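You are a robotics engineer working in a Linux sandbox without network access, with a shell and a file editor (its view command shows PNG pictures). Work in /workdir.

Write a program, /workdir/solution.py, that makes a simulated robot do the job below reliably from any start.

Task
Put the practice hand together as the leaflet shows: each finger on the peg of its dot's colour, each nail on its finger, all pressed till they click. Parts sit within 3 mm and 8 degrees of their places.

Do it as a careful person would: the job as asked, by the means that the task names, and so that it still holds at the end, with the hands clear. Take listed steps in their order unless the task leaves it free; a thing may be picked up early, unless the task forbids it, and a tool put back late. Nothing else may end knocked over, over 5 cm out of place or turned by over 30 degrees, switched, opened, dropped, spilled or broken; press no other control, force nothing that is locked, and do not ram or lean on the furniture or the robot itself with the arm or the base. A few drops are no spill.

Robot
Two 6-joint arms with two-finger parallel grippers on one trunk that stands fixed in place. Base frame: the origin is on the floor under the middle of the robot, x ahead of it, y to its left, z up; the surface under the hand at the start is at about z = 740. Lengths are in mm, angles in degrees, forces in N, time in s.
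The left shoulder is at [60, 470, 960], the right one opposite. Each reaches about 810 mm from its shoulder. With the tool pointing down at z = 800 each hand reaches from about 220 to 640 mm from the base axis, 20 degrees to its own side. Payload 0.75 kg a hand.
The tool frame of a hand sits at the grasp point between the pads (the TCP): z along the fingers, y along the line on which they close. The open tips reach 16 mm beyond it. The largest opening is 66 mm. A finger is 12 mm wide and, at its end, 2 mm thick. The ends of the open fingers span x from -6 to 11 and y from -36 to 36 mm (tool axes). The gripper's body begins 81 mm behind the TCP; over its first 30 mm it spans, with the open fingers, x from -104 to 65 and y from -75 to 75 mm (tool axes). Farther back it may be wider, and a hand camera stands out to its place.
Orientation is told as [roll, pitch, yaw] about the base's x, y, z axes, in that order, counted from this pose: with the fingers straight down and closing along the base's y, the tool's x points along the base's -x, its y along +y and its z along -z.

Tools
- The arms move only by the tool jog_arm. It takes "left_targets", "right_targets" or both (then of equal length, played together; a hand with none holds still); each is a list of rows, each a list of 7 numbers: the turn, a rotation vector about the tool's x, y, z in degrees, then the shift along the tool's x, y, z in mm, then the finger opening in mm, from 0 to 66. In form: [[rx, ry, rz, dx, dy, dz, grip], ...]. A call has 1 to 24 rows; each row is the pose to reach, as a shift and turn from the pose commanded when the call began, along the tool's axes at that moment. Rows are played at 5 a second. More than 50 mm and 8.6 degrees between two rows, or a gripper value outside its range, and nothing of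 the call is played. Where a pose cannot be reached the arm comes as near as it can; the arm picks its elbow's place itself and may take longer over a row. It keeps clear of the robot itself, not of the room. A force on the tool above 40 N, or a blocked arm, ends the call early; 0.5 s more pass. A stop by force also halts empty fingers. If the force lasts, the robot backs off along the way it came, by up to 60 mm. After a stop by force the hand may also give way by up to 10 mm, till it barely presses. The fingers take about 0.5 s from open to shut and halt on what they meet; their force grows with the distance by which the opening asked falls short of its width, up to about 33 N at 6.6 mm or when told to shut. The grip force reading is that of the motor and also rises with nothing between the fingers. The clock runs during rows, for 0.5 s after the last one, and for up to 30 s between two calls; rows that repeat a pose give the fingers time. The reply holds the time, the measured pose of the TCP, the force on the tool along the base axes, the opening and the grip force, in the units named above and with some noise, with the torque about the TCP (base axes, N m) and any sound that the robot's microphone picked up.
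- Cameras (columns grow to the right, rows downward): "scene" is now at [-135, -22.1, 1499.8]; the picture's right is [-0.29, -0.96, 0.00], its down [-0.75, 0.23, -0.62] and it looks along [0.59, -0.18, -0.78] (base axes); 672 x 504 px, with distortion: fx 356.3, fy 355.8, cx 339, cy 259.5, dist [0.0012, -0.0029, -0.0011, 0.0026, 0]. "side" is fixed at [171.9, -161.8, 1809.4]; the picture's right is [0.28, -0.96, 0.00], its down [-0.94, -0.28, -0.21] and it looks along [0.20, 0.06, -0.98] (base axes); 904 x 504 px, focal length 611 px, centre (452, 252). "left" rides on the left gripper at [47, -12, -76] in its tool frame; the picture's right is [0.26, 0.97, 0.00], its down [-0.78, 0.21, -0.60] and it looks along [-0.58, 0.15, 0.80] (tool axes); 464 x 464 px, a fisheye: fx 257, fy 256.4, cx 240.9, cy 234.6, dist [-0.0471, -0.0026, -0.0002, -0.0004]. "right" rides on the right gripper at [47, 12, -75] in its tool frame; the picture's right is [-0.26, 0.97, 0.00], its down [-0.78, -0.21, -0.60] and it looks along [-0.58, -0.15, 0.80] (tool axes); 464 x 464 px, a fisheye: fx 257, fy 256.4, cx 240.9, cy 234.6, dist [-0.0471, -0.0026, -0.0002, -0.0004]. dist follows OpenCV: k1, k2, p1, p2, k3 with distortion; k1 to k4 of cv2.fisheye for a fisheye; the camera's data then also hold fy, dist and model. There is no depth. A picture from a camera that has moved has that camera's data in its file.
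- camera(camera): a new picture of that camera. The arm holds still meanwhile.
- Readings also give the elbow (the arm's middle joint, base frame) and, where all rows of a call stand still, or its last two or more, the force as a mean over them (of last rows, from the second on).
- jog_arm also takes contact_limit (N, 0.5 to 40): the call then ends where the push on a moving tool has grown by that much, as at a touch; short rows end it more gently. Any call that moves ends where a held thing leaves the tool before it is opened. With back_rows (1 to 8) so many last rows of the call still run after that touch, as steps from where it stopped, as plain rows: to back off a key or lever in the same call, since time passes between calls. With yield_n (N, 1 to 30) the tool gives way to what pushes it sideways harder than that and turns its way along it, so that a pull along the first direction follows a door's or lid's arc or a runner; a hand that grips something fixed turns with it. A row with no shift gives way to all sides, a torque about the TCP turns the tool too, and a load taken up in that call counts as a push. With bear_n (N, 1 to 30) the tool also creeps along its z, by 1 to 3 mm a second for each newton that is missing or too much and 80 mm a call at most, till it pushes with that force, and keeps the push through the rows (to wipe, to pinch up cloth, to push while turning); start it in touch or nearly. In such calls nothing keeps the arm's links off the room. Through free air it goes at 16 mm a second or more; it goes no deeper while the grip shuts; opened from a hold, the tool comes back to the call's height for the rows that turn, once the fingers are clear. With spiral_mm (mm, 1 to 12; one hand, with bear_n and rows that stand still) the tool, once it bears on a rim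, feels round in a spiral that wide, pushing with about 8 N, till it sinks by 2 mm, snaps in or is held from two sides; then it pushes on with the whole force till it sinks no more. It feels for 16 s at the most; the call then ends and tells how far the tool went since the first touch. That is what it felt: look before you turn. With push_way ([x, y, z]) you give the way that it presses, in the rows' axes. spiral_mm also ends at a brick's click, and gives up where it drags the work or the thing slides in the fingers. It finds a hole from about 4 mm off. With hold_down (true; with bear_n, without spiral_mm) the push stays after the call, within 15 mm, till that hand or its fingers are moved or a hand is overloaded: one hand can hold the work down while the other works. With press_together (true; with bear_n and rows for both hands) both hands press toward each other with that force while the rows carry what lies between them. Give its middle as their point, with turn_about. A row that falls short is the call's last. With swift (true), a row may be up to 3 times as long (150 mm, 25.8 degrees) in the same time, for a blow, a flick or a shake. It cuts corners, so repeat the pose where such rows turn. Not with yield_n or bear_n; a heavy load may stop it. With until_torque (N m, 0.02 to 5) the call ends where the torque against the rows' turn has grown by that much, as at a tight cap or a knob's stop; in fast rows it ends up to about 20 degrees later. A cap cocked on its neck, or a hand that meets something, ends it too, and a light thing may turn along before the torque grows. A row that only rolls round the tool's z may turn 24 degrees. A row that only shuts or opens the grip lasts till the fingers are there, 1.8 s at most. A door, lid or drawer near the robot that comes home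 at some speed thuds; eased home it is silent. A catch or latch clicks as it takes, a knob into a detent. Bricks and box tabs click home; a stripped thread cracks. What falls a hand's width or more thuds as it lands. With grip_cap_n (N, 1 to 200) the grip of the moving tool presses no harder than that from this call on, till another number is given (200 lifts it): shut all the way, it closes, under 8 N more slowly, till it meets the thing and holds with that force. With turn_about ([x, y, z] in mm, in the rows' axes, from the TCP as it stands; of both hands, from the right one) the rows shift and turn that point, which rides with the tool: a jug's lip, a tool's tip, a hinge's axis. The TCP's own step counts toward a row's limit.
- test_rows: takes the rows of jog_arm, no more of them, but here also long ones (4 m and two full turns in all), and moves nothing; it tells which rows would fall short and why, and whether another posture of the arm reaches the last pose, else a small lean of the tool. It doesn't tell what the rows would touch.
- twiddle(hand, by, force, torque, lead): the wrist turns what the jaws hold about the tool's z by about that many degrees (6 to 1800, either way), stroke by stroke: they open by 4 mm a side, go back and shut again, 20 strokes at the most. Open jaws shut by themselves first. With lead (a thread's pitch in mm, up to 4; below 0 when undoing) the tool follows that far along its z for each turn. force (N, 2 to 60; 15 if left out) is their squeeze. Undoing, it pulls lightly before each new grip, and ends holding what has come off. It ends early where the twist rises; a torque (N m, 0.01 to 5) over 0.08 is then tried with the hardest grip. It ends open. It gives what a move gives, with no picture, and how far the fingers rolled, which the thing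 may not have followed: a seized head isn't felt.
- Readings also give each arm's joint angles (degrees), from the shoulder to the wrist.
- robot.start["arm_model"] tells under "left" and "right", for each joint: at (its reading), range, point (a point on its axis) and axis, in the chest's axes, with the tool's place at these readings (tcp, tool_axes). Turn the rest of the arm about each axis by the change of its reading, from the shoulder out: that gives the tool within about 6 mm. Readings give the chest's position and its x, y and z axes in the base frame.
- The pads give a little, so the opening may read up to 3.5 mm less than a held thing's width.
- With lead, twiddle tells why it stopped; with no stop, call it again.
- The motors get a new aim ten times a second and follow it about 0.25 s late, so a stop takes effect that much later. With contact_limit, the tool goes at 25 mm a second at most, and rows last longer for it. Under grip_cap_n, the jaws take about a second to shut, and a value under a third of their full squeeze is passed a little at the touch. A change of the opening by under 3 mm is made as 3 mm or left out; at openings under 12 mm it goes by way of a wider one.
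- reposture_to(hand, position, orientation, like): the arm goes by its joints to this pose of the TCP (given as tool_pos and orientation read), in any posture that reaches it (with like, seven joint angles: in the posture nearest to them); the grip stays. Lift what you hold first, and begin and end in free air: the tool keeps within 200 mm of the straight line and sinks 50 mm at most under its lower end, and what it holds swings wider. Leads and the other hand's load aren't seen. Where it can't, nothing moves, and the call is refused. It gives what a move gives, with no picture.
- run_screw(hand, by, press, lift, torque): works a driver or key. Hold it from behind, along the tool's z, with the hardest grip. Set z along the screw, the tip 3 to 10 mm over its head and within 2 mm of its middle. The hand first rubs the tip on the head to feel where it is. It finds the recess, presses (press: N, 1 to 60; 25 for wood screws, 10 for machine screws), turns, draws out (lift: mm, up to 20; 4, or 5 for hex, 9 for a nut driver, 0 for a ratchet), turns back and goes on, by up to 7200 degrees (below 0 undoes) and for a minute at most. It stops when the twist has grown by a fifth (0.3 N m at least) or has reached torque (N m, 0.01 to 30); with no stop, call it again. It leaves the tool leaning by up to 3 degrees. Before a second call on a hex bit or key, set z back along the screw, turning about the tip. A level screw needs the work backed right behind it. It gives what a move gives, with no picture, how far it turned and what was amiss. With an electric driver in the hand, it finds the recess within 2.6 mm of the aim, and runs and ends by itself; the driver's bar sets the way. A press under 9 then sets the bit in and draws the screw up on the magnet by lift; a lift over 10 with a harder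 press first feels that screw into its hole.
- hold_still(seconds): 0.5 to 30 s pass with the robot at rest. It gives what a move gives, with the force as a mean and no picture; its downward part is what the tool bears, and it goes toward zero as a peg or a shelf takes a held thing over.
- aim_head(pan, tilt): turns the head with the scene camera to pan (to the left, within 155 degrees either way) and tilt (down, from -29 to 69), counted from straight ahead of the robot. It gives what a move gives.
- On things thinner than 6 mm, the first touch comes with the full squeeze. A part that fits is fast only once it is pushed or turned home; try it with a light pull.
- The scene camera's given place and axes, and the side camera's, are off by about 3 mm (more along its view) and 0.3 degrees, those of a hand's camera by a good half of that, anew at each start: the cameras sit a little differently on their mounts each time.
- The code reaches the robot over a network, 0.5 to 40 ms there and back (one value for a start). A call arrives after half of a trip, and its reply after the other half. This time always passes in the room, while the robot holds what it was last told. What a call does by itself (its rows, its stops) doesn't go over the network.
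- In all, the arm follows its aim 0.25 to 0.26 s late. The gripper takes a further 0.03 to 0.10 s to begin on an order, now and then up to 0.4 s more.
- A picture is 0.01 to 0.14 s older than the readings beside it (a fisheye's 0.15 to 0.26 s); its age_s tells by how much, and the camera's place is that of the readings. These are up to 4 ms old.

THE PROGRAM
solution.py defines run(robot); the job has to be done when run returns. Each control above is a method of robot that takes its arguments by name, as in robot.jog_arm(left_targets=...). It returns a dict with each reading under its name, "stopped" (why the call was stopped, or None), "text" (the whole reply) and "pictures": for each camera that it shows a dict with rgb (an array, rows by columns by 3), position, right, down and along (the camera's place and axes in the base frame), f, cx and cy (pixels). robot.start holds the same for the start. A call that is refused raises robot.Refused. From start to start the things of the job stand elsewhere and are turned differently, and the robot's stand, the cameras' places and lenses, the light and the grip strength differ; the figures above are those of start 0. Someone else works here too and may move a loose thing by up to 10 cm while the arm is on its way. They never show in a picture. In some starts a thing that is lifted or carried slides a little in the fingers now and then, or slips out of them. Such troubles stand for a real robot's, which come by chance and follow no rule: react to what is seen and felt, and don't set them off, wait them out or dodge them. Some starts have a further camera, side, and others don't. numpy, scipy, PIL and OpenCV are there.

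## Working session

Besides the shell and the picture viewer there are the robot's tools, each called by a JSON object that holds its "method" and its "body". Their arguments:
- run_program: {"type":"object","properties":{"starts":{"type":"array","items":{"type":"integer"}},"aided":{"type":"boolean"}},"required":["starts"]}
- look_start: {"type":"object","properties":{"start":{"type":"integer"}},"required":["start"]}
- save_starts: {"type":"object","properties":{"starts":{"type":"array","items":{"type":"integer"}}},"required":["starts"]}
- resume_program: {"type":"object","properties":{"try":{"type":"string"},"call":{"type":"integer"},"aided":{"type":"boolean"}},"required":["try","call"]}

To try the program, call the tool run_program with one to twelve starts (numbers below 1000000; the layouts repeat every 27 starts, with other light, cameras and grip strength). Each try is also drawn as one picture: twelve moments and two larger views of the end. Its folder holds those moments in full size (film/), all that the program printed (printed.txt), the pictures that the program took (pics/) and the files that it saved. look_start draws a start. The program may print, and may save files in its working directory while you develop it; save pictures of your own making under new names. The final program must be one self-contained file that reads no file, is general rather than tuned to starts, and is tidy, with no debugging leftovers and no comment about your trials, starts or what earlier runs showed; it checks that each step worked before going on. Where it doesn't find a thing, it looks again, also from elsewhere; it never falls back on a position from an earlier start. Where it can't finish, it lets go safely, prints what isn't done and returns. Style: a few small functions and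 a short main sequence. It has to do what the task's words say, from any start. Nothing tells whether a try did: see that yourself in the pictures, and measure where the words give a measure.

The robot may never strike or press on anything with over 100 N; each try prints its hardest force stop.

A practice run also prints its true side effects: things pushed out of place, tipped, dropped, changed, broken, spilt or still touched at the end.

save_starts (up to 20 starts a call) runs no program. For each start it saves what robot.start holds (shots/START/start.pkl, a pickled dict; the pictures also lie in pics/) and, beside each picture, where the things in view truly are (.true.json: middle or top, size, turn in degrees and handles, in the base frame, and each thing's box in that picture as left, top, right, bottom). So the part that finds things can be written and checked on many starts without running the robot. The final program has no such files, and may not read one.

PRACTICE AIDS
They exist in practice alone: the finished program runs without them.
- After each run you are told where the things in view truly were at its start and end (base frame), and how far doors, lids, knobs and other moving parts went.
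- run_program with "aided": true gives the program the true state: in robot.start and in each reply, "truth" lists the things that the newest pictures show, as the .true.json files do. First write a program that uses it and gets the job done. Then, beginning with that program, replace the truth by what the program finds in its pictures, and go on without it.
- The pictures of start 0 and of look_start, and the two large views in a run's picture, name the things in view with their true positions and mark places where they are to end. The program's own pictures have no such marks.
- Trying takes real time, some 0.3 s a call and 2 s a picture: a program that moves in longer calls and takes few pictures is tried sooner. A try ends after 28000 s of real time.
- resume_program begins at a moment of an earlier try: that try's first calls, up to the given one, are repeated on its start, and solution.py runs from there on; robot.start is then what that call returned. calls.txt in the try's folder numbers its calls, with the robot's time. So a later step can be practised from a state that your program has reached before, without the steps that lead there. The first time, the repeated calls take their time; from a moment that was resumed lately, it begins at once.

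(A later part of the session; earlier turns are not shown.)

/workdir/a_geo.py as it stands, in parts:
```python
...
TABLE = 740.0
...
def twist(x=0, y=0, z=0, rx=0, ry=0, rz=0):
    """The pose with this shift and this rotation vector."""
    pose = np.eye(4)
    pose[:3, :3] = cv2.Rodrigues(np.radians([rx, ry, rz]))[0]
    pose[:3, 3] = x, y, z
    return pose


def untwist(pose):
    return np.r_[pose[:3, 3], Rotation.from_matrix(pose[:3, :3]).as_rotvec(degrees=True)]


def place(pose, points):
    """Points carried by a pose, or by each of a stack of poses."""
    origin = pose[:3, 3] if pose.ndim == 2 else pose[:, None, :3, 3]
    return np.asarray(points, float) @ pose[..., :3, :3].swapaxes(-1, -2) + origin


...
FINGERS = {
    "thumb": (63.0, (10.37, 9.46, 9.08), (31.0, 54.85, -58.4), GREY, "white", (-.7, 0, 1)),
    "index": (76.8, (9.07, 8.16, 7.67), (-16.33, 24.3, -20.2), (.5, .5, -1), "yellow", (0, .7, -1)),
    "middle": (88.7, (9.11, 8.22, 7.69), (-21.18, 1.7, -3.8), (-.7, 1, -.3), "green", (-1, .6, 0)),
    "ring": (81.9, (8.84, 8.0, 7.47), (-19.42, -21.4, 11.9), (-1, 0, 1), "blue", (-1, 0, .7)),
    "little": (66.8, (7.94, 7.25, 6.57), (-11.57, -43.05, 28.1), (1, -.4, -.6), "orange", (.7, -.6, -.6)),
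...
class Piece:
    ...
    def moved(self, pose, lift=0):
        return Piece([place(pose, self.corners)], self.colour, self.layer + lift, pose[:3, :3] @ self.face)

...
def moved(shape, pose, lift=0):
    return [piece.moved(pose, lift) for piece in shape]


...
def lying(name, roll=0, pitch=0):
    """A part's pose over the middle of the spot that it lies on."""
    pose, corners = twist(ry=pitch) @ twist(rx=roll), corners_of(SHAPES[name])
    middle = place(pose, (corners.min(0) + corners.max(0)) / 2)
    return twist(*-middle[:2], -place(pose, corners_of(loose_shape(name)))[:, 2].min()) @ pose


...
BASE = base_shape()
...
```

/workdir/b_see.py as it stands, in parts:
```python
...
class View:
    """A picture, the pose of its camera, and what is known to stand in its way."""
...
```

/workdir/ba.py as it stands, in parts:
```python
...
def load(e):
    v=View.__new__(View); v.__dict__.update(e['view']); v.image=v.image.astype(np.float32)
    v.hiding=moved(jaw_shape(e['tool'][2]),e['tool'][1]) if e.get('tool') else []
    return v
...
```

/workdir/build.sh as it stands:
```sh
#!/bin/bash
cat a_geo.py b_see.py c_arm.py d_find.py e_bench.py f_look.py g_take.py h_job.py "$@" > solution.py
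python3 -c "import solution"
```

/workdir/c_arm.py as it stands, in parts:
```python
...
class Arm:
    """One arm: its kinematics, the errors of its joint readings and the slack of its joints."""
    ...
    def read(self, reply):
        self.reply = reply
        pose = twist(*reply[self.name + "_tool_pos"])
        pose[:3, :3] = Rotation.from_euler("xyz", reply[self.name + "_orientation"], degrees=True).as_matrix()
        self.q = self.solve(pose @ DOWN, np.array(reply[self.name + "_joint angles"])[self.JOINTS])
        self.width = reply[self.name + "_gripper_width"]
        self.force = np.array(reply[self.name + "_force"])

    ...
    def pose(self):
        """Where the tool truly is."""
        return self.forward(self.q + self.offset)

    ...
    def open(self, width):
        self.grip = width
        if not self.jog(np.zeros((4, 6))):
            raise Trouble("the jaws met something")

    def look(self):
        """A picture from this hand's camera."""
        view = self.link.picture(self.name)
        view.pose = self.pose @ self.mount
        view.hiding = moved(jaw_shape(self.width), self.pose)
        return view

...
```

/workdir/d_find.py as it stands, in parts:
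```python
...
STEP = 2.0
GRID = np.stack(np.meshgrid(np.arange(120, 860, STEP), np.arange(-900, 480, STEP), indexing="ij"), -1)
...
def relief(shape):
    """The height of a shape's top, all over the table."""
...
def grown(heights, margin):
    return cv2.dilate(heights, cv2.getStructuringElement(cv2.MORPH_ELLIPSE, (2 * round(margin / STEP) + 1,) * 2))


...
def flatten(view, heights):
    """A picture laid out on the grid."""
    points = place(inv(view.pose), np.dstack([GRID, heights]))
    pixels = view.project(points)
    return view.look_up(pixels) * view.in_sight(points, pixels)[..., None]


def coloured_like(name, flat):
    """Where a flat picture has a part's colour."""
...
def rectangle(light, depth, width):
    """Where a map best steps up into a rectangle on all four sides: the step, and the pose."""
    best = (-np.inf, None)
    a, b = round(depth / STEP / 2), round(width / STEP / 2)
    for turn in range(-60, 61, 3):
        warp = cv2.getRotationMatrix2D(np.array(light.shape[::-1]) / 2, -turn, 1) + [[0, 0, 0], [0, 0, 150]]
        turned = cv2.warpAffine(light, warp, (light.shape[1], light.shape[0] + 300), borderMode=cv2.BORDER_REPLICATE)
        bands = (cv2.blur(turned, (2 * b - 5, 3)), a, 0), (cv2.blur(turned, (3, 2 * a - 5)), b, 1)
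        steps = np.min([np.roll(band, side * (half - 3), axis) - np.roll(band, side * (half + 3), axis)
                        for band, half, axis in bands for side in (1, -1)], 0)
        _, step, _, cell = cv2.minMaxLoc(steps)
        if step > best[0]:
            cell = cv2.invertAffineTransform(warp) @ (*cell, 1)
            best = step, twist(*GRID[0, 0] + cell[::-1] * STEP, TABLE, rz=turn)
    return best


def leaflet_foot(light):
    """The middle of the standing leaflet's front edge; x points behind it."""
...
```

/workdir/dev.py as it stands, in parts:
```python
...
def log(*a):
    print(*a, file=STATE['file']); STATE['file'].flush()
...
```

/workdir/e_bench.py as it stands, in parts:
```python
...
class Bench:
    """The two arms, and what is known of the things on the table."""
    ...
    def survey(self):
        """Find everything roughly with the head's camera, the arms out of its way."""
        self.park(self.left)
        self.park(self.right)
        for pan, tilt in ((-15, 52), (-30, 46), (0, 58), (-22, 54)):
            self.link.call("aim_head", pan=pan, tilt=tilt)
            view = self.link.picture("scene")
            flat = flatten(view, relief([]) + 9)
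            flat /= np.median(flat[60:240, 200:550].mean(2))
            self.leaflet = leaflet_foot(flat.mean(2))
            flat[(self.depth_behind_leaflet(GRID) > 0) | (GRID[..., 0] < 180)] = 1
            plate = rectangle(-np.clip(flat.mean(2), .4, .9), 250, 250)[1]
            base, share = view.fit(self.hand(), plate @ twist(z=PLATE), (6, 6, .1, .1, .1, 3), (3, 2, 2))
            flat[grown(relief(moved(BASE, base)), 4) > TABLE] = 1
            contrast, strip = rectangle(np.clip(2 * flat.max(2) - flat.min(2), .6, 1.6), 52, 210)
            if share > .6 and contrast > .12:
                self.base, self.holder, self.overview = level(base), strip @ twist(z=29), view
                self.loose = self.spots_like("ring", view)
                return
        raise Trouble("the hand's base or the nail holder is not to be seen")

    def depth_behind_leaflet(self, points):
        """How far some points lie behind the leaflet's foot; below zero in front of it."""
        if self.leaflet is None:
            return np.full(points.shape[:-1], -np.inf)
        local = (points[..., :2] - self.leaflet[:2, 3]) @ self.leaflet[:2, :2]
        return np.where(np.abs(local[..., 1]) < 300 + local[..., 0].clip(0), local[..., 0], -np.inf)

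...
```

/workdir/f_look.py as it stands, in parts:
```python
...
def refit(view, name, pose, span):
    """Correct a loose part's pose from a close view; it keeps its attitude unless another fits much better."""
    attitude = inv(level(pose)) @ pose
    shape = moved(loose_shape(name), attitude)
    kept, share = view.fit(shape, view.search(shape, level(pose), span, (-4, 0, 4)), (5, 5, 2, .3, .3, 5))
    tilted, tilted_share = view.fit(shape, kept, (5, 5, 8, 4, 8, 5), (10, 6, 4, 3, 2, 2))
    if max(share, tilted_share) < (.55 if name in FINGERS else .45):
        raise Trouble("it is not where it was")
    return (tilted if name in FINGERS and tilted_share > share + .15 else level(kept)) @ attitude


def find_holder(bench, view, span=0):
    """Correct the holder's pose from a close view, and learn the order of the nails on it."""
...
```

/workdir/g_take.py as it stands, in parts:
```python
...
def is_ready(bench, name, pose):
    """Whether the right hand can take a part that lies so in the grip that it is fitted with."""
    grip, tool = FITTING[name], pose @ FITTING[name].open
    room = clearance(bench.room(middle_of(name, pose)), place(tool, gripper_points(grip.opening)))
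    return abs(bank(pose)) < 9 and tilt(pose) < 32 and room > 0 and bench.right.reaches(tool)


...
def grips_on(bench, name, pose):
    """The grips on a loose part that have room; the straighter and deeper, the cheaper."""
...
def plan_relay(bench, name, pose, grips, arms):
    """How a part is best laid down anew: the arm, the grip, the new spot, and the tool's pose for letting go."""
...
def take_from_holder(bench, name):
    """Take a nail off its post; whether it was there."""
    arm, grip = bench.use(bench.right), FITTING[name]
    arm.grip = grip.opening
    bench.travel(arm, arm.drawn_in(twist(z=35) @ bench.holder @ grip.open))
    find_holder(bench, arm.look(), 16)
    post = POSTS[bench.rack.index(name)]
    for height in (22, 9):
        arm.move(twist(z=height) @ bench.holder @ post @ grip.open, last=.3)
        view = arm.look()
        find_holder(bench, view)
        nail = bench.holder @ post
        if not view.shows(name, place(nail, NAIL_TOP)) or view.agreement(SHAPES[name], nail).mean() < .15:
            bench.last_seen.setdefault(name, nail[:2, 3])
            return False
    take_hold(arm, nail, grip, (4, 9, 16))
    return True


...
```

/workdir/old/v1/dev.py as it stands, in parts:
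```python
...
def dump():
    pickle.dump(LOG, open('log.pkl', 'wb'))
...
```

View /workdir/view/a.png

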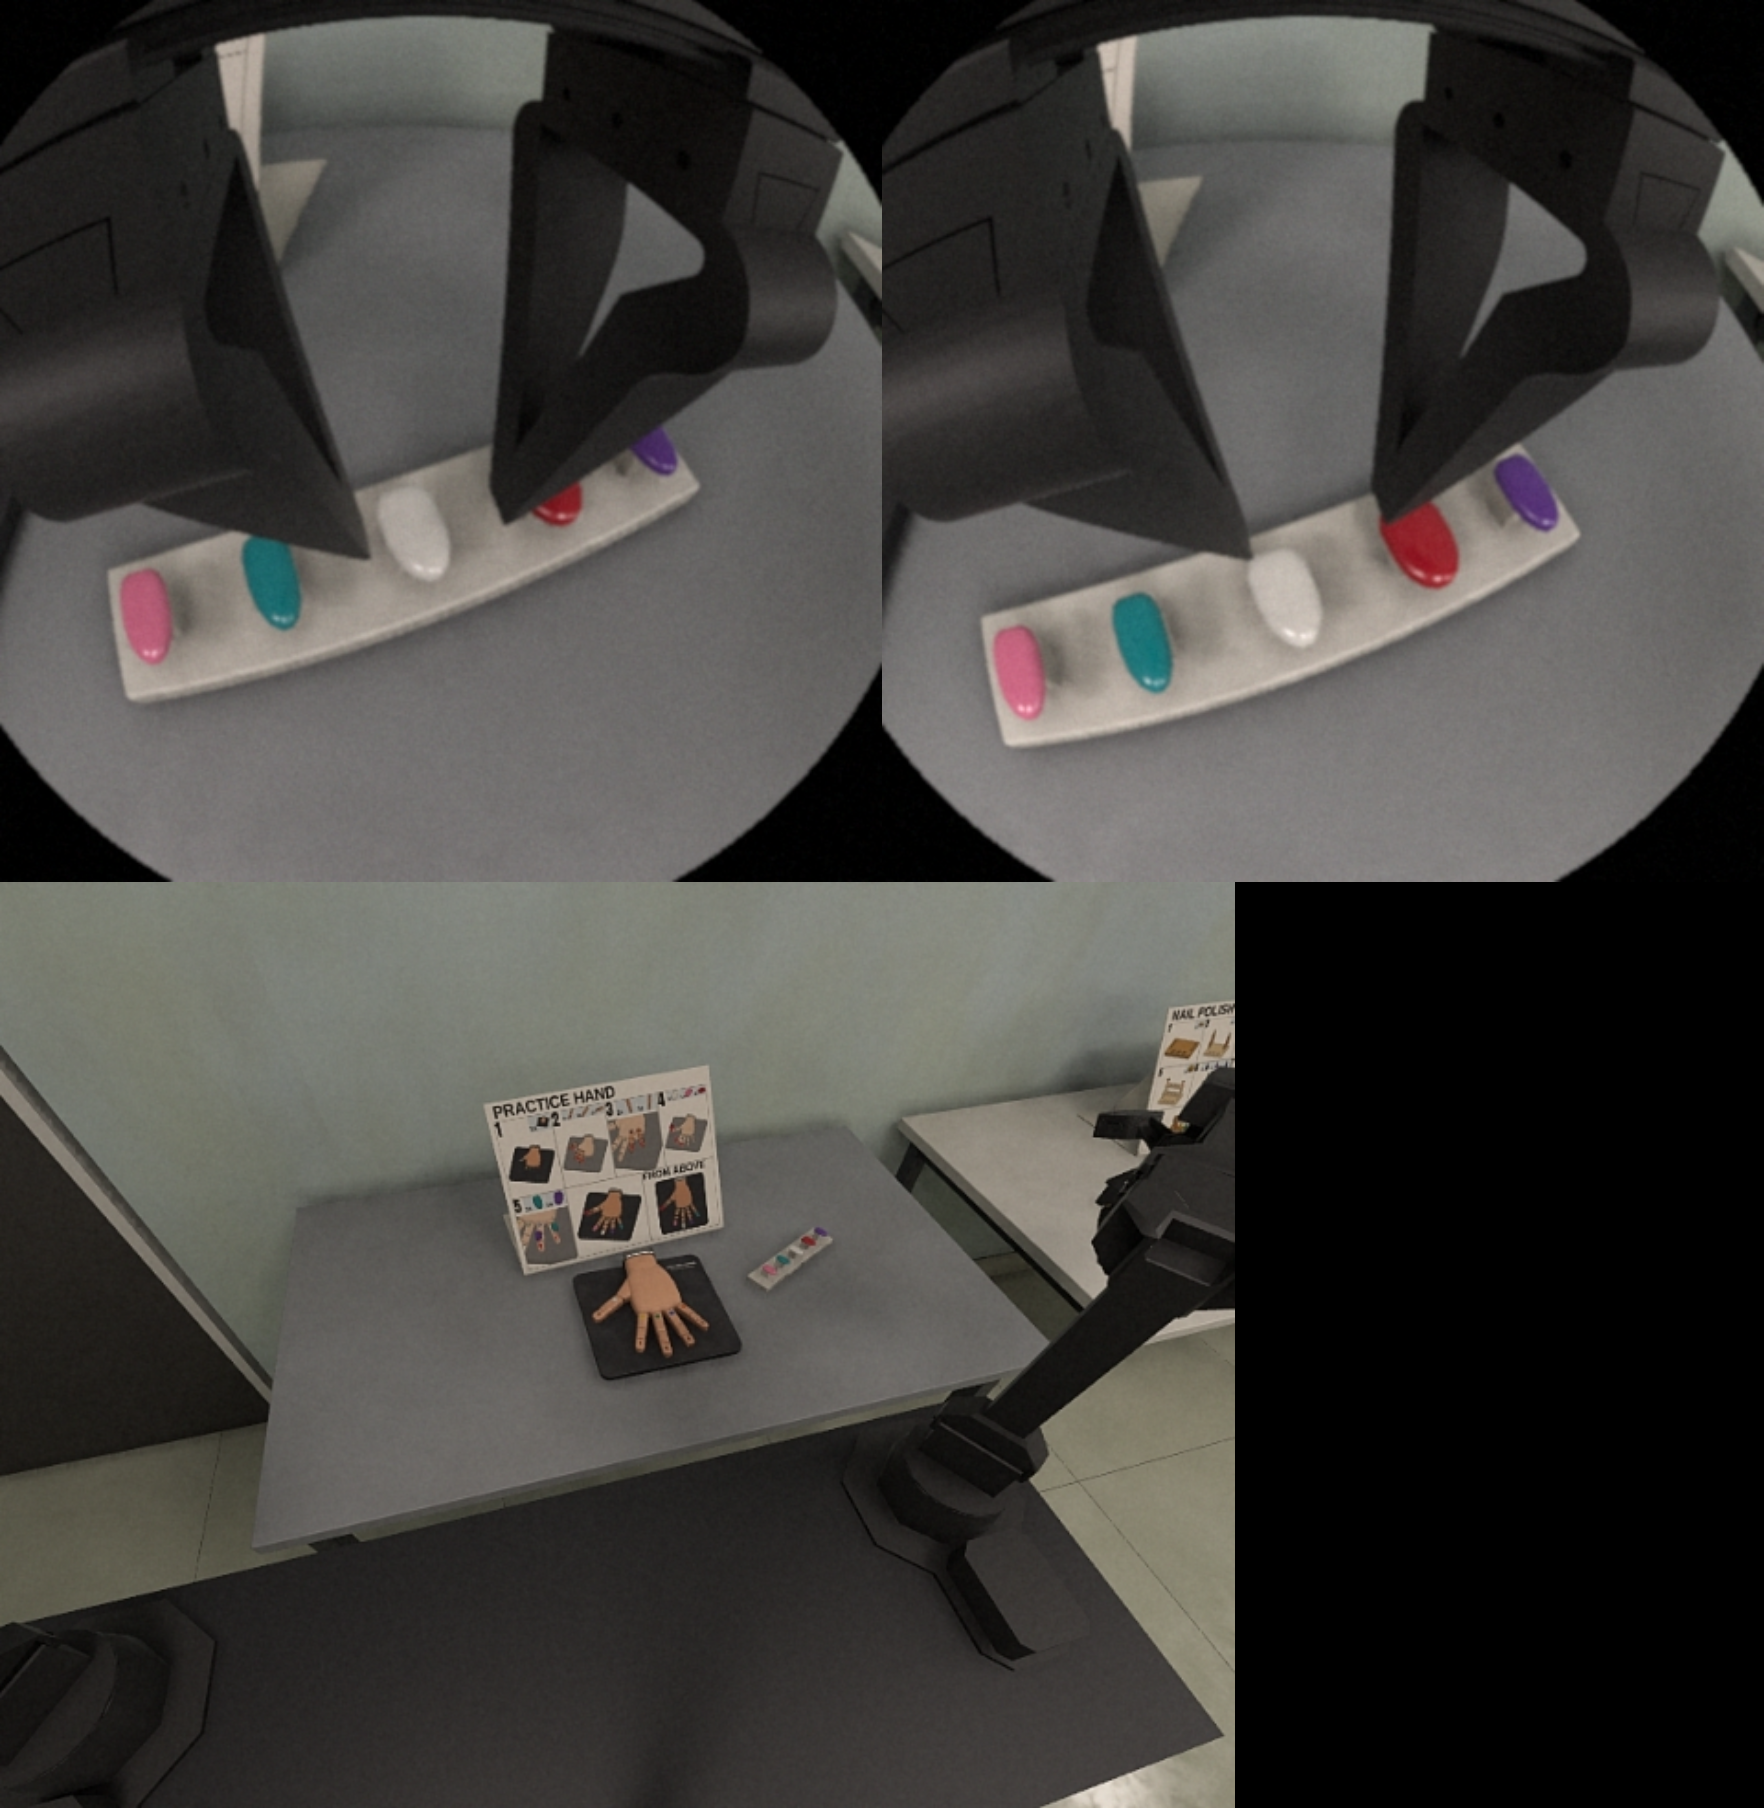

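```bash
cd /workdir && python3 - <<'E'
import glob,re,numpy as np
R=[]
for d in sorted(glob.glob('runs/04[0-9]_*')+glob.glob('runs/05*')+glob.glob('runs/03*')):
    try: t=open(d+'/log.txt').read()
    except: continue
    c=[float(x) for x in re.findall(r'rectangle 52 (\S+)',t)]; b=[float(x) for x in re.findall(r'survey base (\S+)',t)]; p=[float(x) for x in re.findall(r'rectangle 250 (\S+)',t)]
    if c: R.append((min(c),max(c),min(b),min(p),d[5:]))
for r in sorted(R)[:14]: print(r)
print(sorted(R,key=lambda r:r[2])[:6]); print(len(R), np.percentile([r[0] for r in R],[5,25,50,75]))
E
grep -h TROUBLE runs/04[3-9]_*/log.txt runs/05*/log.txt | sed 's/ call.*//' | sort | uniq -c | sort -rn; ls shots | wc -l
```

```text
(0.13, 0.14, 0.83, 0.26, '051_start2032')
(0.15, 0.17, 0.89, 0.16, '051_start2039')
(0.15, 0.18, 0.84, 0.2, '047_start2012')
(0.17, 0.22, 0.97, 0.15, '049_start2026')
(0.19, 0.2, 0.92, 0.23, '036_start1006')
(0.19, 0.21, 0.97, 0.15, '050_start2026')
(0.19, 0.22, 0.97, 0.15, '048_start2026')
(0.2, 0.22, 0.83, 0.28, '046_start2008')
(0.2, 0.24, 0.99, 0.24, '038_start1006')
(0.2, 0.55, 0.83, 0.18, '031_start1000')
(0.21, 0.23, 0.97, 0.23, '031_start1006')
(0.21, 0.25, 0.88, 0.16, '036_start1000')
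(0.21, 0.26, 0.98, 0.15, '040_start1000')
(0.22, 0.22, 0.99, 0.23, '035_start1006')
[(0.36, 0.36, 0.69, 0.12, '048_start2025'), (0.32, 0.33, 0.73, 0.27, '047_start2016'), (0.25, 0.27, 0.74, 0.24, '046_start2003'), (0.25, 0.29, 0.74, 0.25, '047_start2003'), (0.28, 0.29, 0.74, 0.24, '049_start2003'), (0.35, 0.35, 0.79, 0.16, '051_start2042')]
107 [0.19 0.27 0.32 0.37]
     15 TROUBLE it slipped out of the jaws
     14 TROUBLE it is not where it was
     12 TROUBLE the base is not where it was
      6 TROUBLE no hand can bring it to a better place
      4 TROUBLE the jaws do not get round it
      1 TROUBLE the nails do not show on the holder
      1 TROUBLE the jaws missed it
      1 TROUBLE the jaws met something
      1 TROUBLE it is not to be seen
      1 TROUBLE it does not come to lie well
      1 TROUBLE it did not stay in its seat
30
```

```bash
cd /workdir && cat > v24.py <<'E'
import pickle,glob,numpy as np,sys,solution as S
# first and last survey views of each start
out={}
for d in sorted(glob.glob('runs/03[1-9]_*')+glob.glob('runs/04*')+glob.glob('runs/05*')):
    st=d.split('start')[1]
    try: L=pickle.load(open(d+'/log.pkl','rb'))
    except Exception as e: continue
    s=[e for e in L if e['tag']=='survey']
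    if len(s)<3: continue
    for k,e in (('a',s[0]),('b',s[-1])):
        out[st+k]=dict(view=e['view'],base=e['fits'][0][3],mounted=e['mounted'],dir=d)
pickle.dump(out,open('surveys.pkl','wb')); print(len(out))
E
python3 v24.py; python3 - <<'E'
import pickle,cv2,numpy as np
o=pickle.load(open('/workdir/surveys.pkl','rb'))
im=[cv2.resize(o[k]['view']['image'][120:330,150:560,::-1],None,fx=2.2,fy=2.2) for k in ('2032a','2039a','2012a','2026a')]
cv2.imwrite('/workdir/view/a.png',np.vstack([np.hstack(im[:2]),np.hstack(im[2:])]))
E
```

```text
110
```

View /workdir/view/a.png

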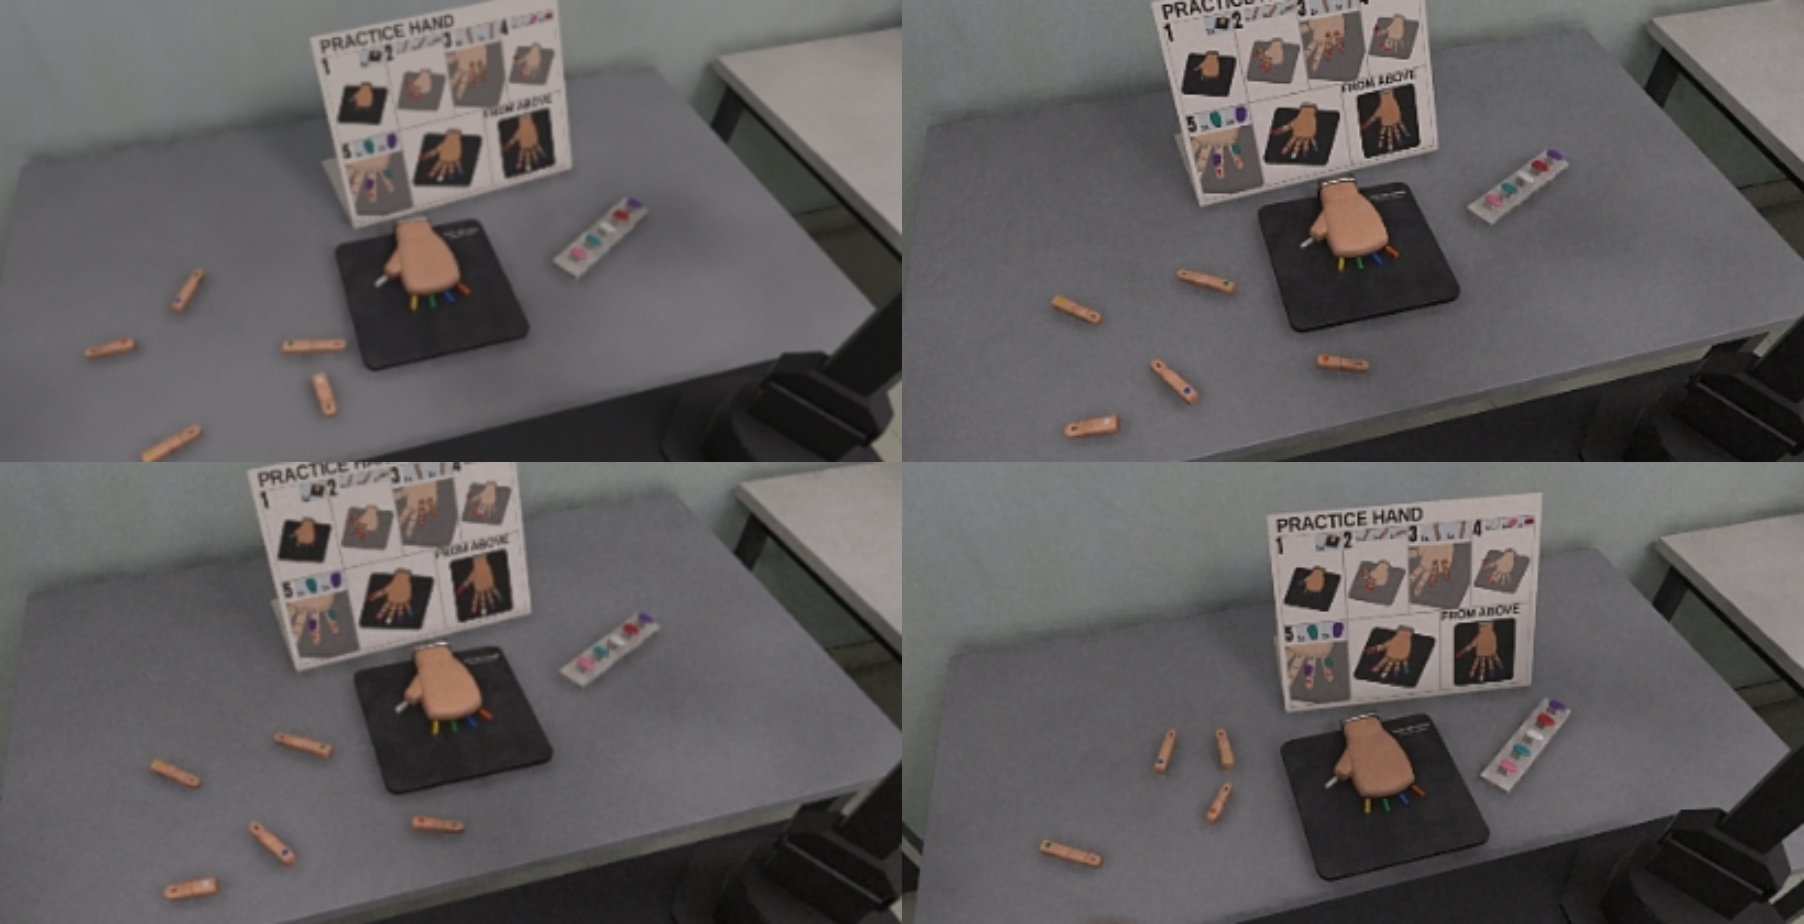

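```bash
cd /workdir && cat > v25.py <<'E'
import pickle,numpy as np,cv2,sys
exec(open('a_geo.py').read()+open('b_see.py').read()+open('c_arm.py').read()+open('d_find.py').read()+open('e_bench.py').read())
o=pickle.load(open('surveys.pkl','rb')); R=[]
for k,e in o.items():
    view=View.__new__(View); view.__dict__.update(e['view']); view.image=view.image.astype(np.float32); view.hiding=[]
    b=Bench.__new__(Bench); b.mounted=e['mounted']
    flat = flatten(view, relief([]) + 9)
    flat /= np.median(flat[60:240, 200:550].mean(2))
    b.leaflet = leaflet_foot(flat.mean(2))
    flat[(b.depth_behind_leaflet(GRID) > 0) | (GRID[..., 0] < 180)] = 1
    flat[grown(relief(moved(BASE, e['base'])), 4) > TABLE] = 1
    m=np.clip(2 * flat.max(2) - flat.min(2), .6, 1.6)
    c,strip=rectangle(m,52,210)
    loc=np.abs(place(inv(strip),np.dstack([GRID,np.zeros(GRID.shape[:2])]).reshape(-1,3))[:,:2]).reshape(*GRID.shape)
    inside=(loc<(40,120)).all(2); ring=(loc<(60,140)).all(2)&~inside
    m[inside]=np.median(m[ring])
    f,fs=rectangle(m,52,210)
    R.append((round(c,3),round(f,3),k,b.leaflet is not None,untwist(strip)[[0,1,5]].round(),untwist(fs)[[0,1,5]].round()))
for r in sorted(R,key=first)[:10]: print(r)
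print()
for r in sorted(R,key=lambda r:-r[1])[:10]: print(r)
print(np.percentile([r[1] for r in R],[50,90]), sum(r[3] for r in R), len(R), min(r[4][2] for r in R), max(r[4][2] for r in R))
E
python3 v25.py
```

```text
(0.133, 0.092, '2032a', True, array([ 507., -509.,   24.]), array([516., 212.,  33.]))
(0.138, 0.039, '2032b', True, array([ 506., -510.,   27.]), array([ 555., -154.,   42.]))
(0.151, 0.052, '2039b', True, array([ 601., -555.,   21.]), array([ 622., -211.,   39.]))
(0.159, 0.078, '2039a', True, array([ 588., -556.,   21.]), array([283.,  92., -24.]))
(0.163, 0.073, '2012b', True, array([ 597., -546.,   21.]), array([ 296., -102.,   30.]))
(0.175, 0.08, '2012a', True, array([ 586., -548.,   21.]), array([517.,  66.,   6.]))
(0.196, 0.069, '2026a', True, array([ 404., -510.,   36.]), array([328., 167., -60.]))
(0.203, 0.052, '2026b', True, array([ 407., -507.,   33.]), array([653., 484.,  51.]))
(0.207, 0.047, '2008b', True, array([ 351., -601.,   15.]), array([ 548., -420.,  -18.]))
(0.22, 0.08, '2008a', True, array([ 344., -601.,   12.]), array([426.,  -1.,  15.]))

(0.345, 0.12, '2019a', True, array([ 480., -462.,   24.]), array([238., 349.,   6.]))
(0.327, 0.12, '2024a', True, array([ 366., -499.,   30.]), array([265.,  97., -12.]))
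(0.282, 0.119, '2001a', True, array([ 500., -692.,    6.]), array([ 547., -111.,  -27.]))
(0.402, 0.105, '1008a', True, array([ 342., -450.,    0.]), array([308., 273., -51.]))
(0.438, 0.103, '2007a', True, array([ 346., -444.,    0.]), array([304., 270., -54.]))
(0.323, 0.103, '2016a', True, array([ 287., -591.,   -6.]), array([406., -44.,  27.]))
(0.373, 0.102, '2036a', True, array([ 465., -582.,  -21.]), array([487.,  42.,  39.]))
(0.29, 0.1, '2028a', True, array([ 496., -690.,    6.]), array([ 544., -112.,  -27.]))
(0.339, 0.099, '2021a', True, array([ 491., -532.,  -21.]), array([256.,  37.,  21.]))
(0.47, 0.097, '2034a', True, array([ 348., -448.,    0.]), array([307., 277., -54.]))
[0.066  0.0933] 110 110 -36.0 36.0
```

```bash
cd /workdir && cat > v26.py <<'E'
import pickle,numpy as np,cv2,sys
exec(open('a_geo.py').read()+open('b_see.py').read()+open('c_arm.py').read()+open('d_find.py').read()+open('e_bench.py').read())
o=pickle.load(open('surveys.pkl','rb')); R=[]
def rect2(light, depth, width, mode):
    best = (-np.inf, None)
    a, b = round(depth / STEP / 2), round(width / STEP / 2)
    for turn in range(-60, 61, 3):
        warp = cv2.getRotationMatrix2D(np.array(light.shape[::-1]) / 2, -turn, 1) + [[0, 0, 0], [0, 0, 150]]
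        turned = cv2.warpAffine(light, warp, (light.shape[1], light.shape[0] + 300), borderMode=cv2.BORDER_REPLICATE)
        bands = (cv2.blur(turned, (2 * b - 5, 3)), a, 0), (cv2.blur(turned, (3, 2 * a - 5)), b, 1)
        S=[np.roll(band, side * (half - 3), axis) - np.roll(band, side * (half + 3), axis) for band, half, axis in bands for side in (1, -1)]
        steps = np.min(S, 0)
        if mode==1: steps=(steps+np.mean(S,0))/2
        if mode==2: steps=np.minimum(np.minimum(S[0],S[1]),(S[2]+S[3])/2)
        _, step, _, cell = cv2.minMaxLoc(steps)
        if step > best[0]:
            cell = cv2.invertAffineTransform(warp) @ (*cell, 1)
            best = step, twist(*GRID[0, 0] + cell[::-1] * STEP, TABLE, rz=turn)
    return best
res={}
for k,e in o.items():
    if k[-1]=='b' and k[:-1] not in ('2032','2039','2012','2026'): continue
    view=View.__new__(View); view.__dict__.update(e['view']); view.image=view.image.astype(np.float32); view.hiding=[]
    b=Bench.__new__(Bench); b.mounted=e['mounted']
    raw = flatten(view, relief([]) + 9)
    flat = raw/np.median(raw[60:240, 200:550].mean(2))
    b.leaflet = leaflet_foot(flat.mean(2))
    flat[(b.depth_behind_leaflet(GRID) > 0) | (GRID[..., 0] < 180)] = 1
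    flat[grown(relief(moved(BASE, e['base'])), 4) > TABLE] = 1
    m0=np.clip(2 * flat.max(2) - flat.min(2), .6, 1.6)
    c,strip=rectangle(m0,52,210)
    loc=np.abs(place(inv(strip),np.dstack([GRID,np.zeros(GRID.shape[:2])]).reshape(-1,3))[:,:2]).reshape(*GRID.shape)
    inside=(loc<(40,120)).all(2); ring=(loc<(60,140)).all(2)&~inside
    skin=coloured_like('ring',raw)
    m1=m0.copy(); m1[grown(skin.astype(np.uint8),4)>0]=1
    m2=m0.copy(); m2[skin]=.6
    m3=np.clip(2 * flat.max(2) - flat.min(2), .6, 1.3); 
    m4=m3.copy(); m4[skin]=.6
    for name,m,mode in (('now',m0,0),('skin1',m1,0),('skin.6',m2,0),('clip1.3',m3,0),('clip+skin',m4,0),('skin.6 m2',m2,2),('skin.6 m1',m2,1)):
        c,s=rect2(m,52,210,mode); mm=m.copy(); mm[inside]=np.median(m[ring]); f,fs=rect2(mm,52,210,mode)
        res.setdefault(name,[]).append((c,f,norm(s[:2,3]-strip[:2,3])))
for n,v in res.items():
    v=np.array(v); print(n,'true',np.sort(v[:,0])[:5].round(3),'false',np.sort(v[:,1])[::-1][:5].round(3),'ratio',np.sort(v[:,0]/v[:,1])[:4].round(2),'shift',np.sort(v[:,2])[::-1][:3].round())
E
python3 v26.py
```

```text
now true [0.133 0.138 0.151 0.159 0.163] false [0.12  0.12  0.119 0.105 0.103] ratio [1.46 2.04 2.2  2.24] shift [0. 0. 0.]
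skin1 true [0.128 0.138 0.158 0.159 0.16 ] false [0.07  0.066 0.066 0.064 0.064] ratio [2.53 3.42 3.5  3.71] shift [16.  7.  6.]
skin.6 true [0.128 0.138 0.159 0.163 0.167] false [0.124 0.117 0.114 0.108 0.108] ratio [1.71 1.74 1.76 1.77] shift [146.   7.   5.]
clip1.3 true [0.082 0.089 0.09  0.091 0.093] false [0.072 0.072 0.072 0.071 0.071] ratio [1.25 1.51 1.65 1.73] shift [145.  76.  75.]
clip+skin true [0.076 0.089 0.091 0.093 0.094] false [0.124 0.117 0.114 0.111 0.108] ratio [1.03 1.1  1.14 1.15] shift [146. 145. 145.]
skin.6 m2 true [0.284 0.287 0.293 0.314 0.318] false [0.198 0.192 0.184 0.183 0.17 ] ratio [1.53 1.59 1.73 1.73] shift [10.  9.  9.]
skin.6 m1 true [0.231 0.235 0.239 0.243 0.245] false [0.161 0.159 0.159 0.159 0.157] ratio [1.87 1.91 1.99 2.05] shift [8. 8. 6.]
```

```bash
cd /workdir && sed -i "s/for name,m,mode in .*/for name,m,mode in (('skin1',m1,0),('skin1 m1',m1,1),('skin1 m2',m1,2),('skin1 m3',m1,3)):/; s/        if mode==2:/        if mode==3: steps=np.sort(S,0)[:2].mean(0)\n        if mode==2:/" v26.py && python3 v26.py
```

```text
skin1 true [0.128 0.138 0.158 0.159 0.16 ] false [0.07  0.066 0.066 0.064 0.064] ratio [2.53 3.42 3.5  3.71] shift [16.  7.  6.]
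skin1 m1 true [0.228 0.232 0.235 0.24  0.241] false [0.161 0.159 0.159 0.159 0.157] ratio [1.86 1.9  1.95 2.01] shift [8. 8. 6.]
skin1 m2 true [0.245 0.276 0.284 0.301 0.311] false [0.198 0.192 0.184 0.183 0.17 ] ratio [1.48 1.57 1.64 1.67] shift [10.  9.  9.]
skin1 m3 true [0.225 0.233 0.246 0.247 0.25 ] false [0.161 0.158 0.158 0.157 0.152] ratio [2.07 2.08 2.11 2.12] shift [9. 8. 7.]
```

```bash
cd /workdir && python3 - <<'E'
def sub(f,*pairs):
    s=open(f).read()
    for a,b in pairs:
        assert s.count(a)==1,(f,a)
        s=s.replace(a,b)
    open(f,'w').write(s)
sub('e_bench.py',('''            flat = flatten(view, relief([]) + 9)
            flat /= np.median''','''            flat = flatten(view, relief([]) + 9)
            skin = grown(coloured_like("ring", flat).astype(np.uint8), 4) > 0
            flat /= np.median'''),
 ("            flat[grown(relief(moved(BASE, base)), 4) > TABLE] = 1\n","            flat[skin | (grown(relief(moved(BASE, base)), 4) > TABLE)] = 1\n"),
 ("contrast > .12:","contrast > .075:"))
sub('f_look.py',("< (.55 if name in FINGERS else .45):","< .42:"))
sub('g_take.py',("twist(z=35) @ bench.holder @ grip.open))\n    find_holder(bench, arm.look(), 16)","bench.holder @ twist(-14, 0, 38) @ grip.open))\n    find_holder(bench, arm.look(), 24)"))
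E
./build.sh dev.py; cat > v27.py <<'E'
import pickle,numpy as np,cv2,sys
exec(open('a_geo.py').read()+open('b_see.py').read()+open('c_arm.py').read()+open('d_find.py').read()+open('e_bench.py').read())
np.set_printoptions(precision=1, suppress=True, linewidth=200)
o=pickle.load(open('surveys.pkl','rb')); R=[]; T={}
class Lk:
    def call(self,*a,**k): pass
    def picture(self,c): return self.view
Bench.park=lambda *a: None
for k,e in o.items():
    view=View.__new__(View); view.__dict__.update(e['view']); view.image=view.image.astype(np.float32); view.hiding=[]
    b=Bench.__new__(Bench); b.mounted=e['mounted']; b.link=Lk(); b.link.view=view; b.left=b.right=None; b.rack=None; b.last_seen={}
    if e['dir'] not in T:
        L=pickle.load(open(e['dir']+'/log.pkl','rb')); T[e['dir']]=[x['fits'][0][3] for x in L if x['tag']=='find_holder'][:1]
    if not T[e['dir']]: continue
    b.survey()
    R.append(untwist(inv(T[e['dir']][0])@b.holder)[[0,1,2,5]])
R=np.array(R); print(len(R),R.mean(0),R.min(0),R.max(0))
E
python3 v27.py
```

```text
102 [ 2.  -1.5 -0.7 -0.5] [-13.6 -10.5  -3.6  -9.8] [14.1 12.3  0.9  2.5]
```

```bash
cd /workdir && sed -i 's/    R.append(untwist(inv(T\[e\[.dir.\]\]\[0\])@b.holder)\[\[0,1,2,5\]\])/&\n    if abs(R[-1][3])>2.4 or np.abs(R[-1][:2]).max()>11: print(k,R[-1],untwist(b.holder)[[0,1,5]])/' v27.py && python3 v27.py
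```

```text
1000a [ 2.4 -4.8 -1.5 -2.7] [ 401.6 -503.5   33. ]
1000b [ 3.9 -3.  -1.5 -5.7] [ 401.7 -501.1   30. ]
1004a [ 7.1 -6.5 -0.7 -3.1] [ 474.4 -636.     6. ]
1006a [ 3.7 -5.3 -0.5 -4.3] [ 507.5 -508.6   27. ]
1006b [ 3.7 -5.3 -0.5 -4.3] [ 507.5 -508.6   27. ]
1009a [-6.2 -0.3  0.1 -3.9] [ 344.1 -600.9   12. ]
2001a [11.6 -4.1 -0.7  0.6] [ 500.4 -691.6    6. ]
2001b [11.6 -4.1 -0.7  0.6] [ 500.4 -691.6    6. ]
2005a [ 3.4 -1.3 -0.7 -3.5] [ 503.9 -510.4   27. ]
2005b [ 3.4 -1.3 -0.7 -3.5] [ 503.9 -510.4   27. ]
2008a [-5.7 -1.1 -0.4 -3.9] [ 344.1 -600.9   12. ]
2012a [-13.2   1.9  -1.6  -7.1] [ 585.6 -548.2   21. ]
2012b [-7.5 -0.8 -1.6 -7.1] [ 591.9 -547.9   21. ]
2013a [ 0.8 -2.9 -0.5 -2.5] [ 450.6 -475.8   21. ]
2013b [ 0.8 -2.9 -0.5 -2.5] [ 450.6 -475.8   21. ]
2015a [ 3.9 12.2 -0.6  2. ] [ 396.6 -486.9  -21. ]
2022a [0.6 1.7 0.6 2.5] [ 542.9 -605.7   -6. ]
2023a [13.2  2.3 -0.5  1.4] [ 504. -616.    0.]
2023b [13.2  2.3 -0.5  1.4] [ 504. -616.    0.]
2025a [14.1  4.2 -0.3  1.4] [ 441.2 -493.3  -21. ]
2025b [14.1  4.2 -0.3  1.4] [ 441.2 -493.3  -21. ]
2026b [  6.  -10.   -1.5  -2.5] [ 406.5 -507.4   33. ]
2030b [10.9 -0.5 -0.4 -3.4] [ 477.8 -629.6    6. ]
2032a [ 3.3 -4.7 -0.7 -3.8] [ 505.7 -509.5   27. ]
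2032b [ 3.3 -4.7 -0.7 -3.8] [ 505.7 -509.5   27. ]
2035a [-5.5 -4.9 -0.2 -3.4] [ 345.3 -606.7   12. ]
2035b [-5.5 -4.9 -0.2 -3.4] [ 345.3 -606.7   12. ]
2039a [-11.   -1.5  -1.6  -6.8] [ 588.4 -555.7   21. ]
2039b [-13.6   0.1  -1.6  -9.8] [ 585.4 -555.4   18. ]
2042a [ 7.2 12.3 -0.7  2. ] [ 400.3 -488.3  -21. ]
2042b [ 7.2 12.3 -0.7  2. ] [ 400.3 -488.3  -21. ]
102 [ 2.  -1.5 -0.7 -0.5] [-13.6 -10.5  -3.6  -9.8] [14.1 12.3  0.9  2.5]
```

```bash
cd /workdir && cat > v28.py <<'E'
import pickle,numpy as np,cv2,sys
src=''.join(open(f).read() for f in 'a_geo.py b_see.py c_arm.py d_find.py e_bench.py'.split())
old=src[src.index('        steps = np.min([np.roll'):src.index('        _, step, _, cell')]
src=src.replace(old,old.replace('np.min(','MODE(').replace('], 0)','])'))
exec(src)
np.set_printoptions(precision=2, suppress=True, linewidth=200)
o=pickle.load(open('surveys.pkl','rb')); T={}
class Lk:
    def call(self,*a,**k): pass
    def picture(self,c): return self.view
Bench.park=lambda *a: None
_r=rectangle; C=[]
def rectangle(*a):
    r=_r(*a); C.append(r); return r
for name,MODE in (('min+mean/4',lambda S:np.min(S,0)+np.mean(S,0)/4),('min+mean',lambda S:np.min(S,0)+np.mean(S,0)),('two lowest',lambda S:np.sort(S,0)[:2].mean(0)),('cbrt',lambda S:np.clip(S,0,None).prod(0)**.25)):
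  R=[];P=[];K=[]
  for k,e in o.items():
    view=View.__new__(View); view.__dict__.update(e['view']); view.image=view.image.astype(np.float32); view.hiding=[]
    b=Bench.__new__(Bench); b.mounted=e['mounted']; b.link=Lk(); b.link.view=view; b.left=b.right=None; b.rack=None; b.last_seen={}
    if e['dir'] not in T:
        L=pickle.load(open(e['dir']+'/log.pkl','rb')); T[e['dir']]=[x['fits'][0][3] for x in L if x['tag']=='find_holder'][:1]
    if not T[e['dir']]: continue
    b.spots_like=lambda *a: []
    try: b.survey()
    except Trouble: print('fail',k); continue
    R.append(untwist(inv(T[e['dir']][0])@b.holder)[[0,1,5]]); P.append(untwist(inv(e['base'])@C[-2][1])[[0,1,5]]); K.append(C[-1][0])
  R=np.array(R); P=np.array(P); print(name,len(R),'holder',R.min(0),R.max(0),'plate',P.min(0),P.max(0),np.sort(K)[:3])
E
python3 v28.py
```

```text
min+mean/4 102 holder [-13.56 -10.42  -9.75] [14.08 14.15  2.54] plate [-1.59 -1.39 -3.08] [2.2  1.62 3.38] [0.19 0.2  0.23]
min+mean 102 holder [ -9.61 -10.26  -4.08] [14.08 16.15  2.02] plate [-1.89 -1.62 -2.82] [2.2  1.58 3.38] [0.46 0.46 0.47]
two lowest 102 holder [ -9.61 -10.55  -2.47] [14.08 14.15  2.02] plate [-3.41 -0.64 -1.08] [1.32 3.13 3.38] [0.23 0.23 0.25]
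cbrt 102 holder [-9.61 -8.55 -3.75] [14.08 16.15  2.02] plate [-2.02 -1.35 -1.08] [1.32 1.51 3.38] [0.3  0.3  0.31]
```

```bash
cd /workdir && sed -i "s/for name,m,mode in .*/for name,m,mode in (('skin1 m4',m1,4),):/; s/        if mode==2:/        if mode==4: steps=np.clip(S,0,None).prod(0)**.25\n        if mode==2:/" v26.py && python3 v26.py
```

```text
skin1 m4 true [0.302 0.302 0.308 0.308 0.316] false [0.185 0.182 0.181 0.178 0.175] ratio [2.29 2.38 2.5  2.52] shift [8. 8. 7.]
```

```bash
cd /workdir && python3 - <<'E'
def sub(f,*pairs):
    s=open(f).read()
    for a,b in pairs:
        assert s.count(a)==1,(f,a)
        s=s.replace(a,b)
    open(f,'w').write(s)
sub('d_find.py',('''        steps = np.min([np.roll(band, side * (half - 3), axis) - np.roll(band, side * (half + 3), axis)
                        for band, half, axis in bands for side in (1, -1)], 0)
        _, step, _, cell = cv2.minMaxLoc(steps)
''','''        steps = [np.roll(band, side * (half - 3), axis) - np.roll(band, side * (half + 3), axis)
                 for band, half, axis in bands for side in (1, -1)]
        _, step, _, cell = cv2.minMaxLoc(np.clip(steps, 0, None).prod(0) ** .25)
'''),("on all four sides: the step, and the pose.","on all four sides: the steps' geometric mean, and the pose."))
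sub('e_bench.py',("contrast > .075:","contrast > .19:"))
E
./build.sh dev.py; python3 v27.py | tail -1;  awk 'length>120' [a-h]_*.py
grep -B12 -A3 "no hand can" runs/04[3-9]_*/log.txt | grep -E "   at |no hand" | cut -c1-170; grep -c "the base is not where" runs/04[3-9]_*/log.txt runs/05*/log.txt | grep -v ":0"
```

```text
102 [ 1.8 -0.6 -0.7 -0.1] [-9.6 -8.5 -3.6 -3.8] [14.1 16.2  0.9  2. ]
runs/045_start1001/log.txt-   at [ 614.5  126.7  740.9    0.     0.  -154. ] [([639.0, 135.0, 748.0], 174.0, 0)]
runs/045_start1001/log.txt:TROUBLE no hand can bring it to a better place call 20
runs/045_start1001/log.txt-   at [ 615.   126.9  740.6    0.     0.  -154. ] [([639.0, 135.0, 748.0], 174.0, 0)]
runs/045_start1001/log.txt:TROUBLE no hand can bring it to a better place call 25
runs/045_start1001/log.txt-   at [ 614.6  126.6  740.8    0.     0.  -153.9] [([639.0, 135.0, 748.0], 174.0, 0)]
runs/045_start1001/log.txt:TROUBLE no hand can bring it to a better place call 30
runs/045_start1001/log.txt-   at [ 614.6  126.8  740.7    0.     0.  -154. ] [([639.0, 135.0, 748.0], 174.0, 0)]
runs/045_start1001/log.txt:TROUBLE no hand can bring it to a better place call 35
runs/045_start1001/log.txt-   at [ 614.5  126.8  740.8    0.     0.  -154. ] [([639.0, 135.0, 748.0], 174.0, 0)]
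runs/045_start1001/log.txt:TROUBLE no hand can bring it to a better place call 40
runs/045_start1001/log.txt-   at [ 614.5  126.9  740.8    0.     0.  -154. ] [([639.0, 135.0, 748.0], 174.0, 0)]
runs/045_start1001/log.txt:TROUBLE no hand can bring it to a better place call 45
runs/045_start1005/log.txt:3
runs/046_start2003/log.txt:1
runs/046_start2010/log.txt:3
runs/048_start2030/log.txt:1
runs/049_start2003/log.txt:1
runs/050_start2029/log.txt:3
```

```bash
cd /workdir && cat > v29.py <<'E'
import pickle,numpy as np,cv2,sys,glob,time
exec(''.join(open(f).read() for f in 'a_geo.py b_see.py c_arm.py d_find.py e_bench.py f_look.py g_take.py'.split()))
st = pickle.load(open(sorted(glob.glob('shots/*/start.pkl'))[0],'rb'))
class L: start = st
Arm.relax = lambda self: None
b=Bench.__new__(Bench); b.right,b.left=Arm(L,'right'),Arm(L,'left'); b.mounted={}; b.rack=None; b.last_seen={}; b.loose=[]; b.attempt=0; b.random=np.random.default_rng(0)
b.base=twist(470,-200,754); b.holder=twist(400,-500,769); b.leaflet=twist(640,-250,740)
part=int(sys.argv[1])
for x in (760,730,700,670,640,260,230,200,170)[part::2]:
    row=''
    for y in (400,330,260,190,120,50):
        ok=0
        for t in (0,45,90,135):
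            pose=twist(x,y,740,rz=t+180*(y%20==0))@lying('thumb')
            try:
                if not is_ready(b,'thumb',pose): plan_relay(b,'thumb',pose,grips_on(b,'thumb',pose),(b.right,b.left))
                ok+=1
            except Trouble: pass
        row+=' %d'%ok
    print(x,row,flush=True)
E
(timeout 560 python3 v29.py 0 > o0.txt &  timeout 560 python3 v29.py 1 > o1.txt; wait); sort -rn o0.txt o1.txt
```

```text
760  3 3 1 0 0 0
730  4 4 4 2 0 0
700  4 4 4 4 1 0
670  4 4 4 4 4 0
640  4 4 4 4 4 3
260  4 4 4 4 4 4
230  4 4 4 4 4 4
200  3 3 3 3 3 3
170  0 1 0 1 0 1
```

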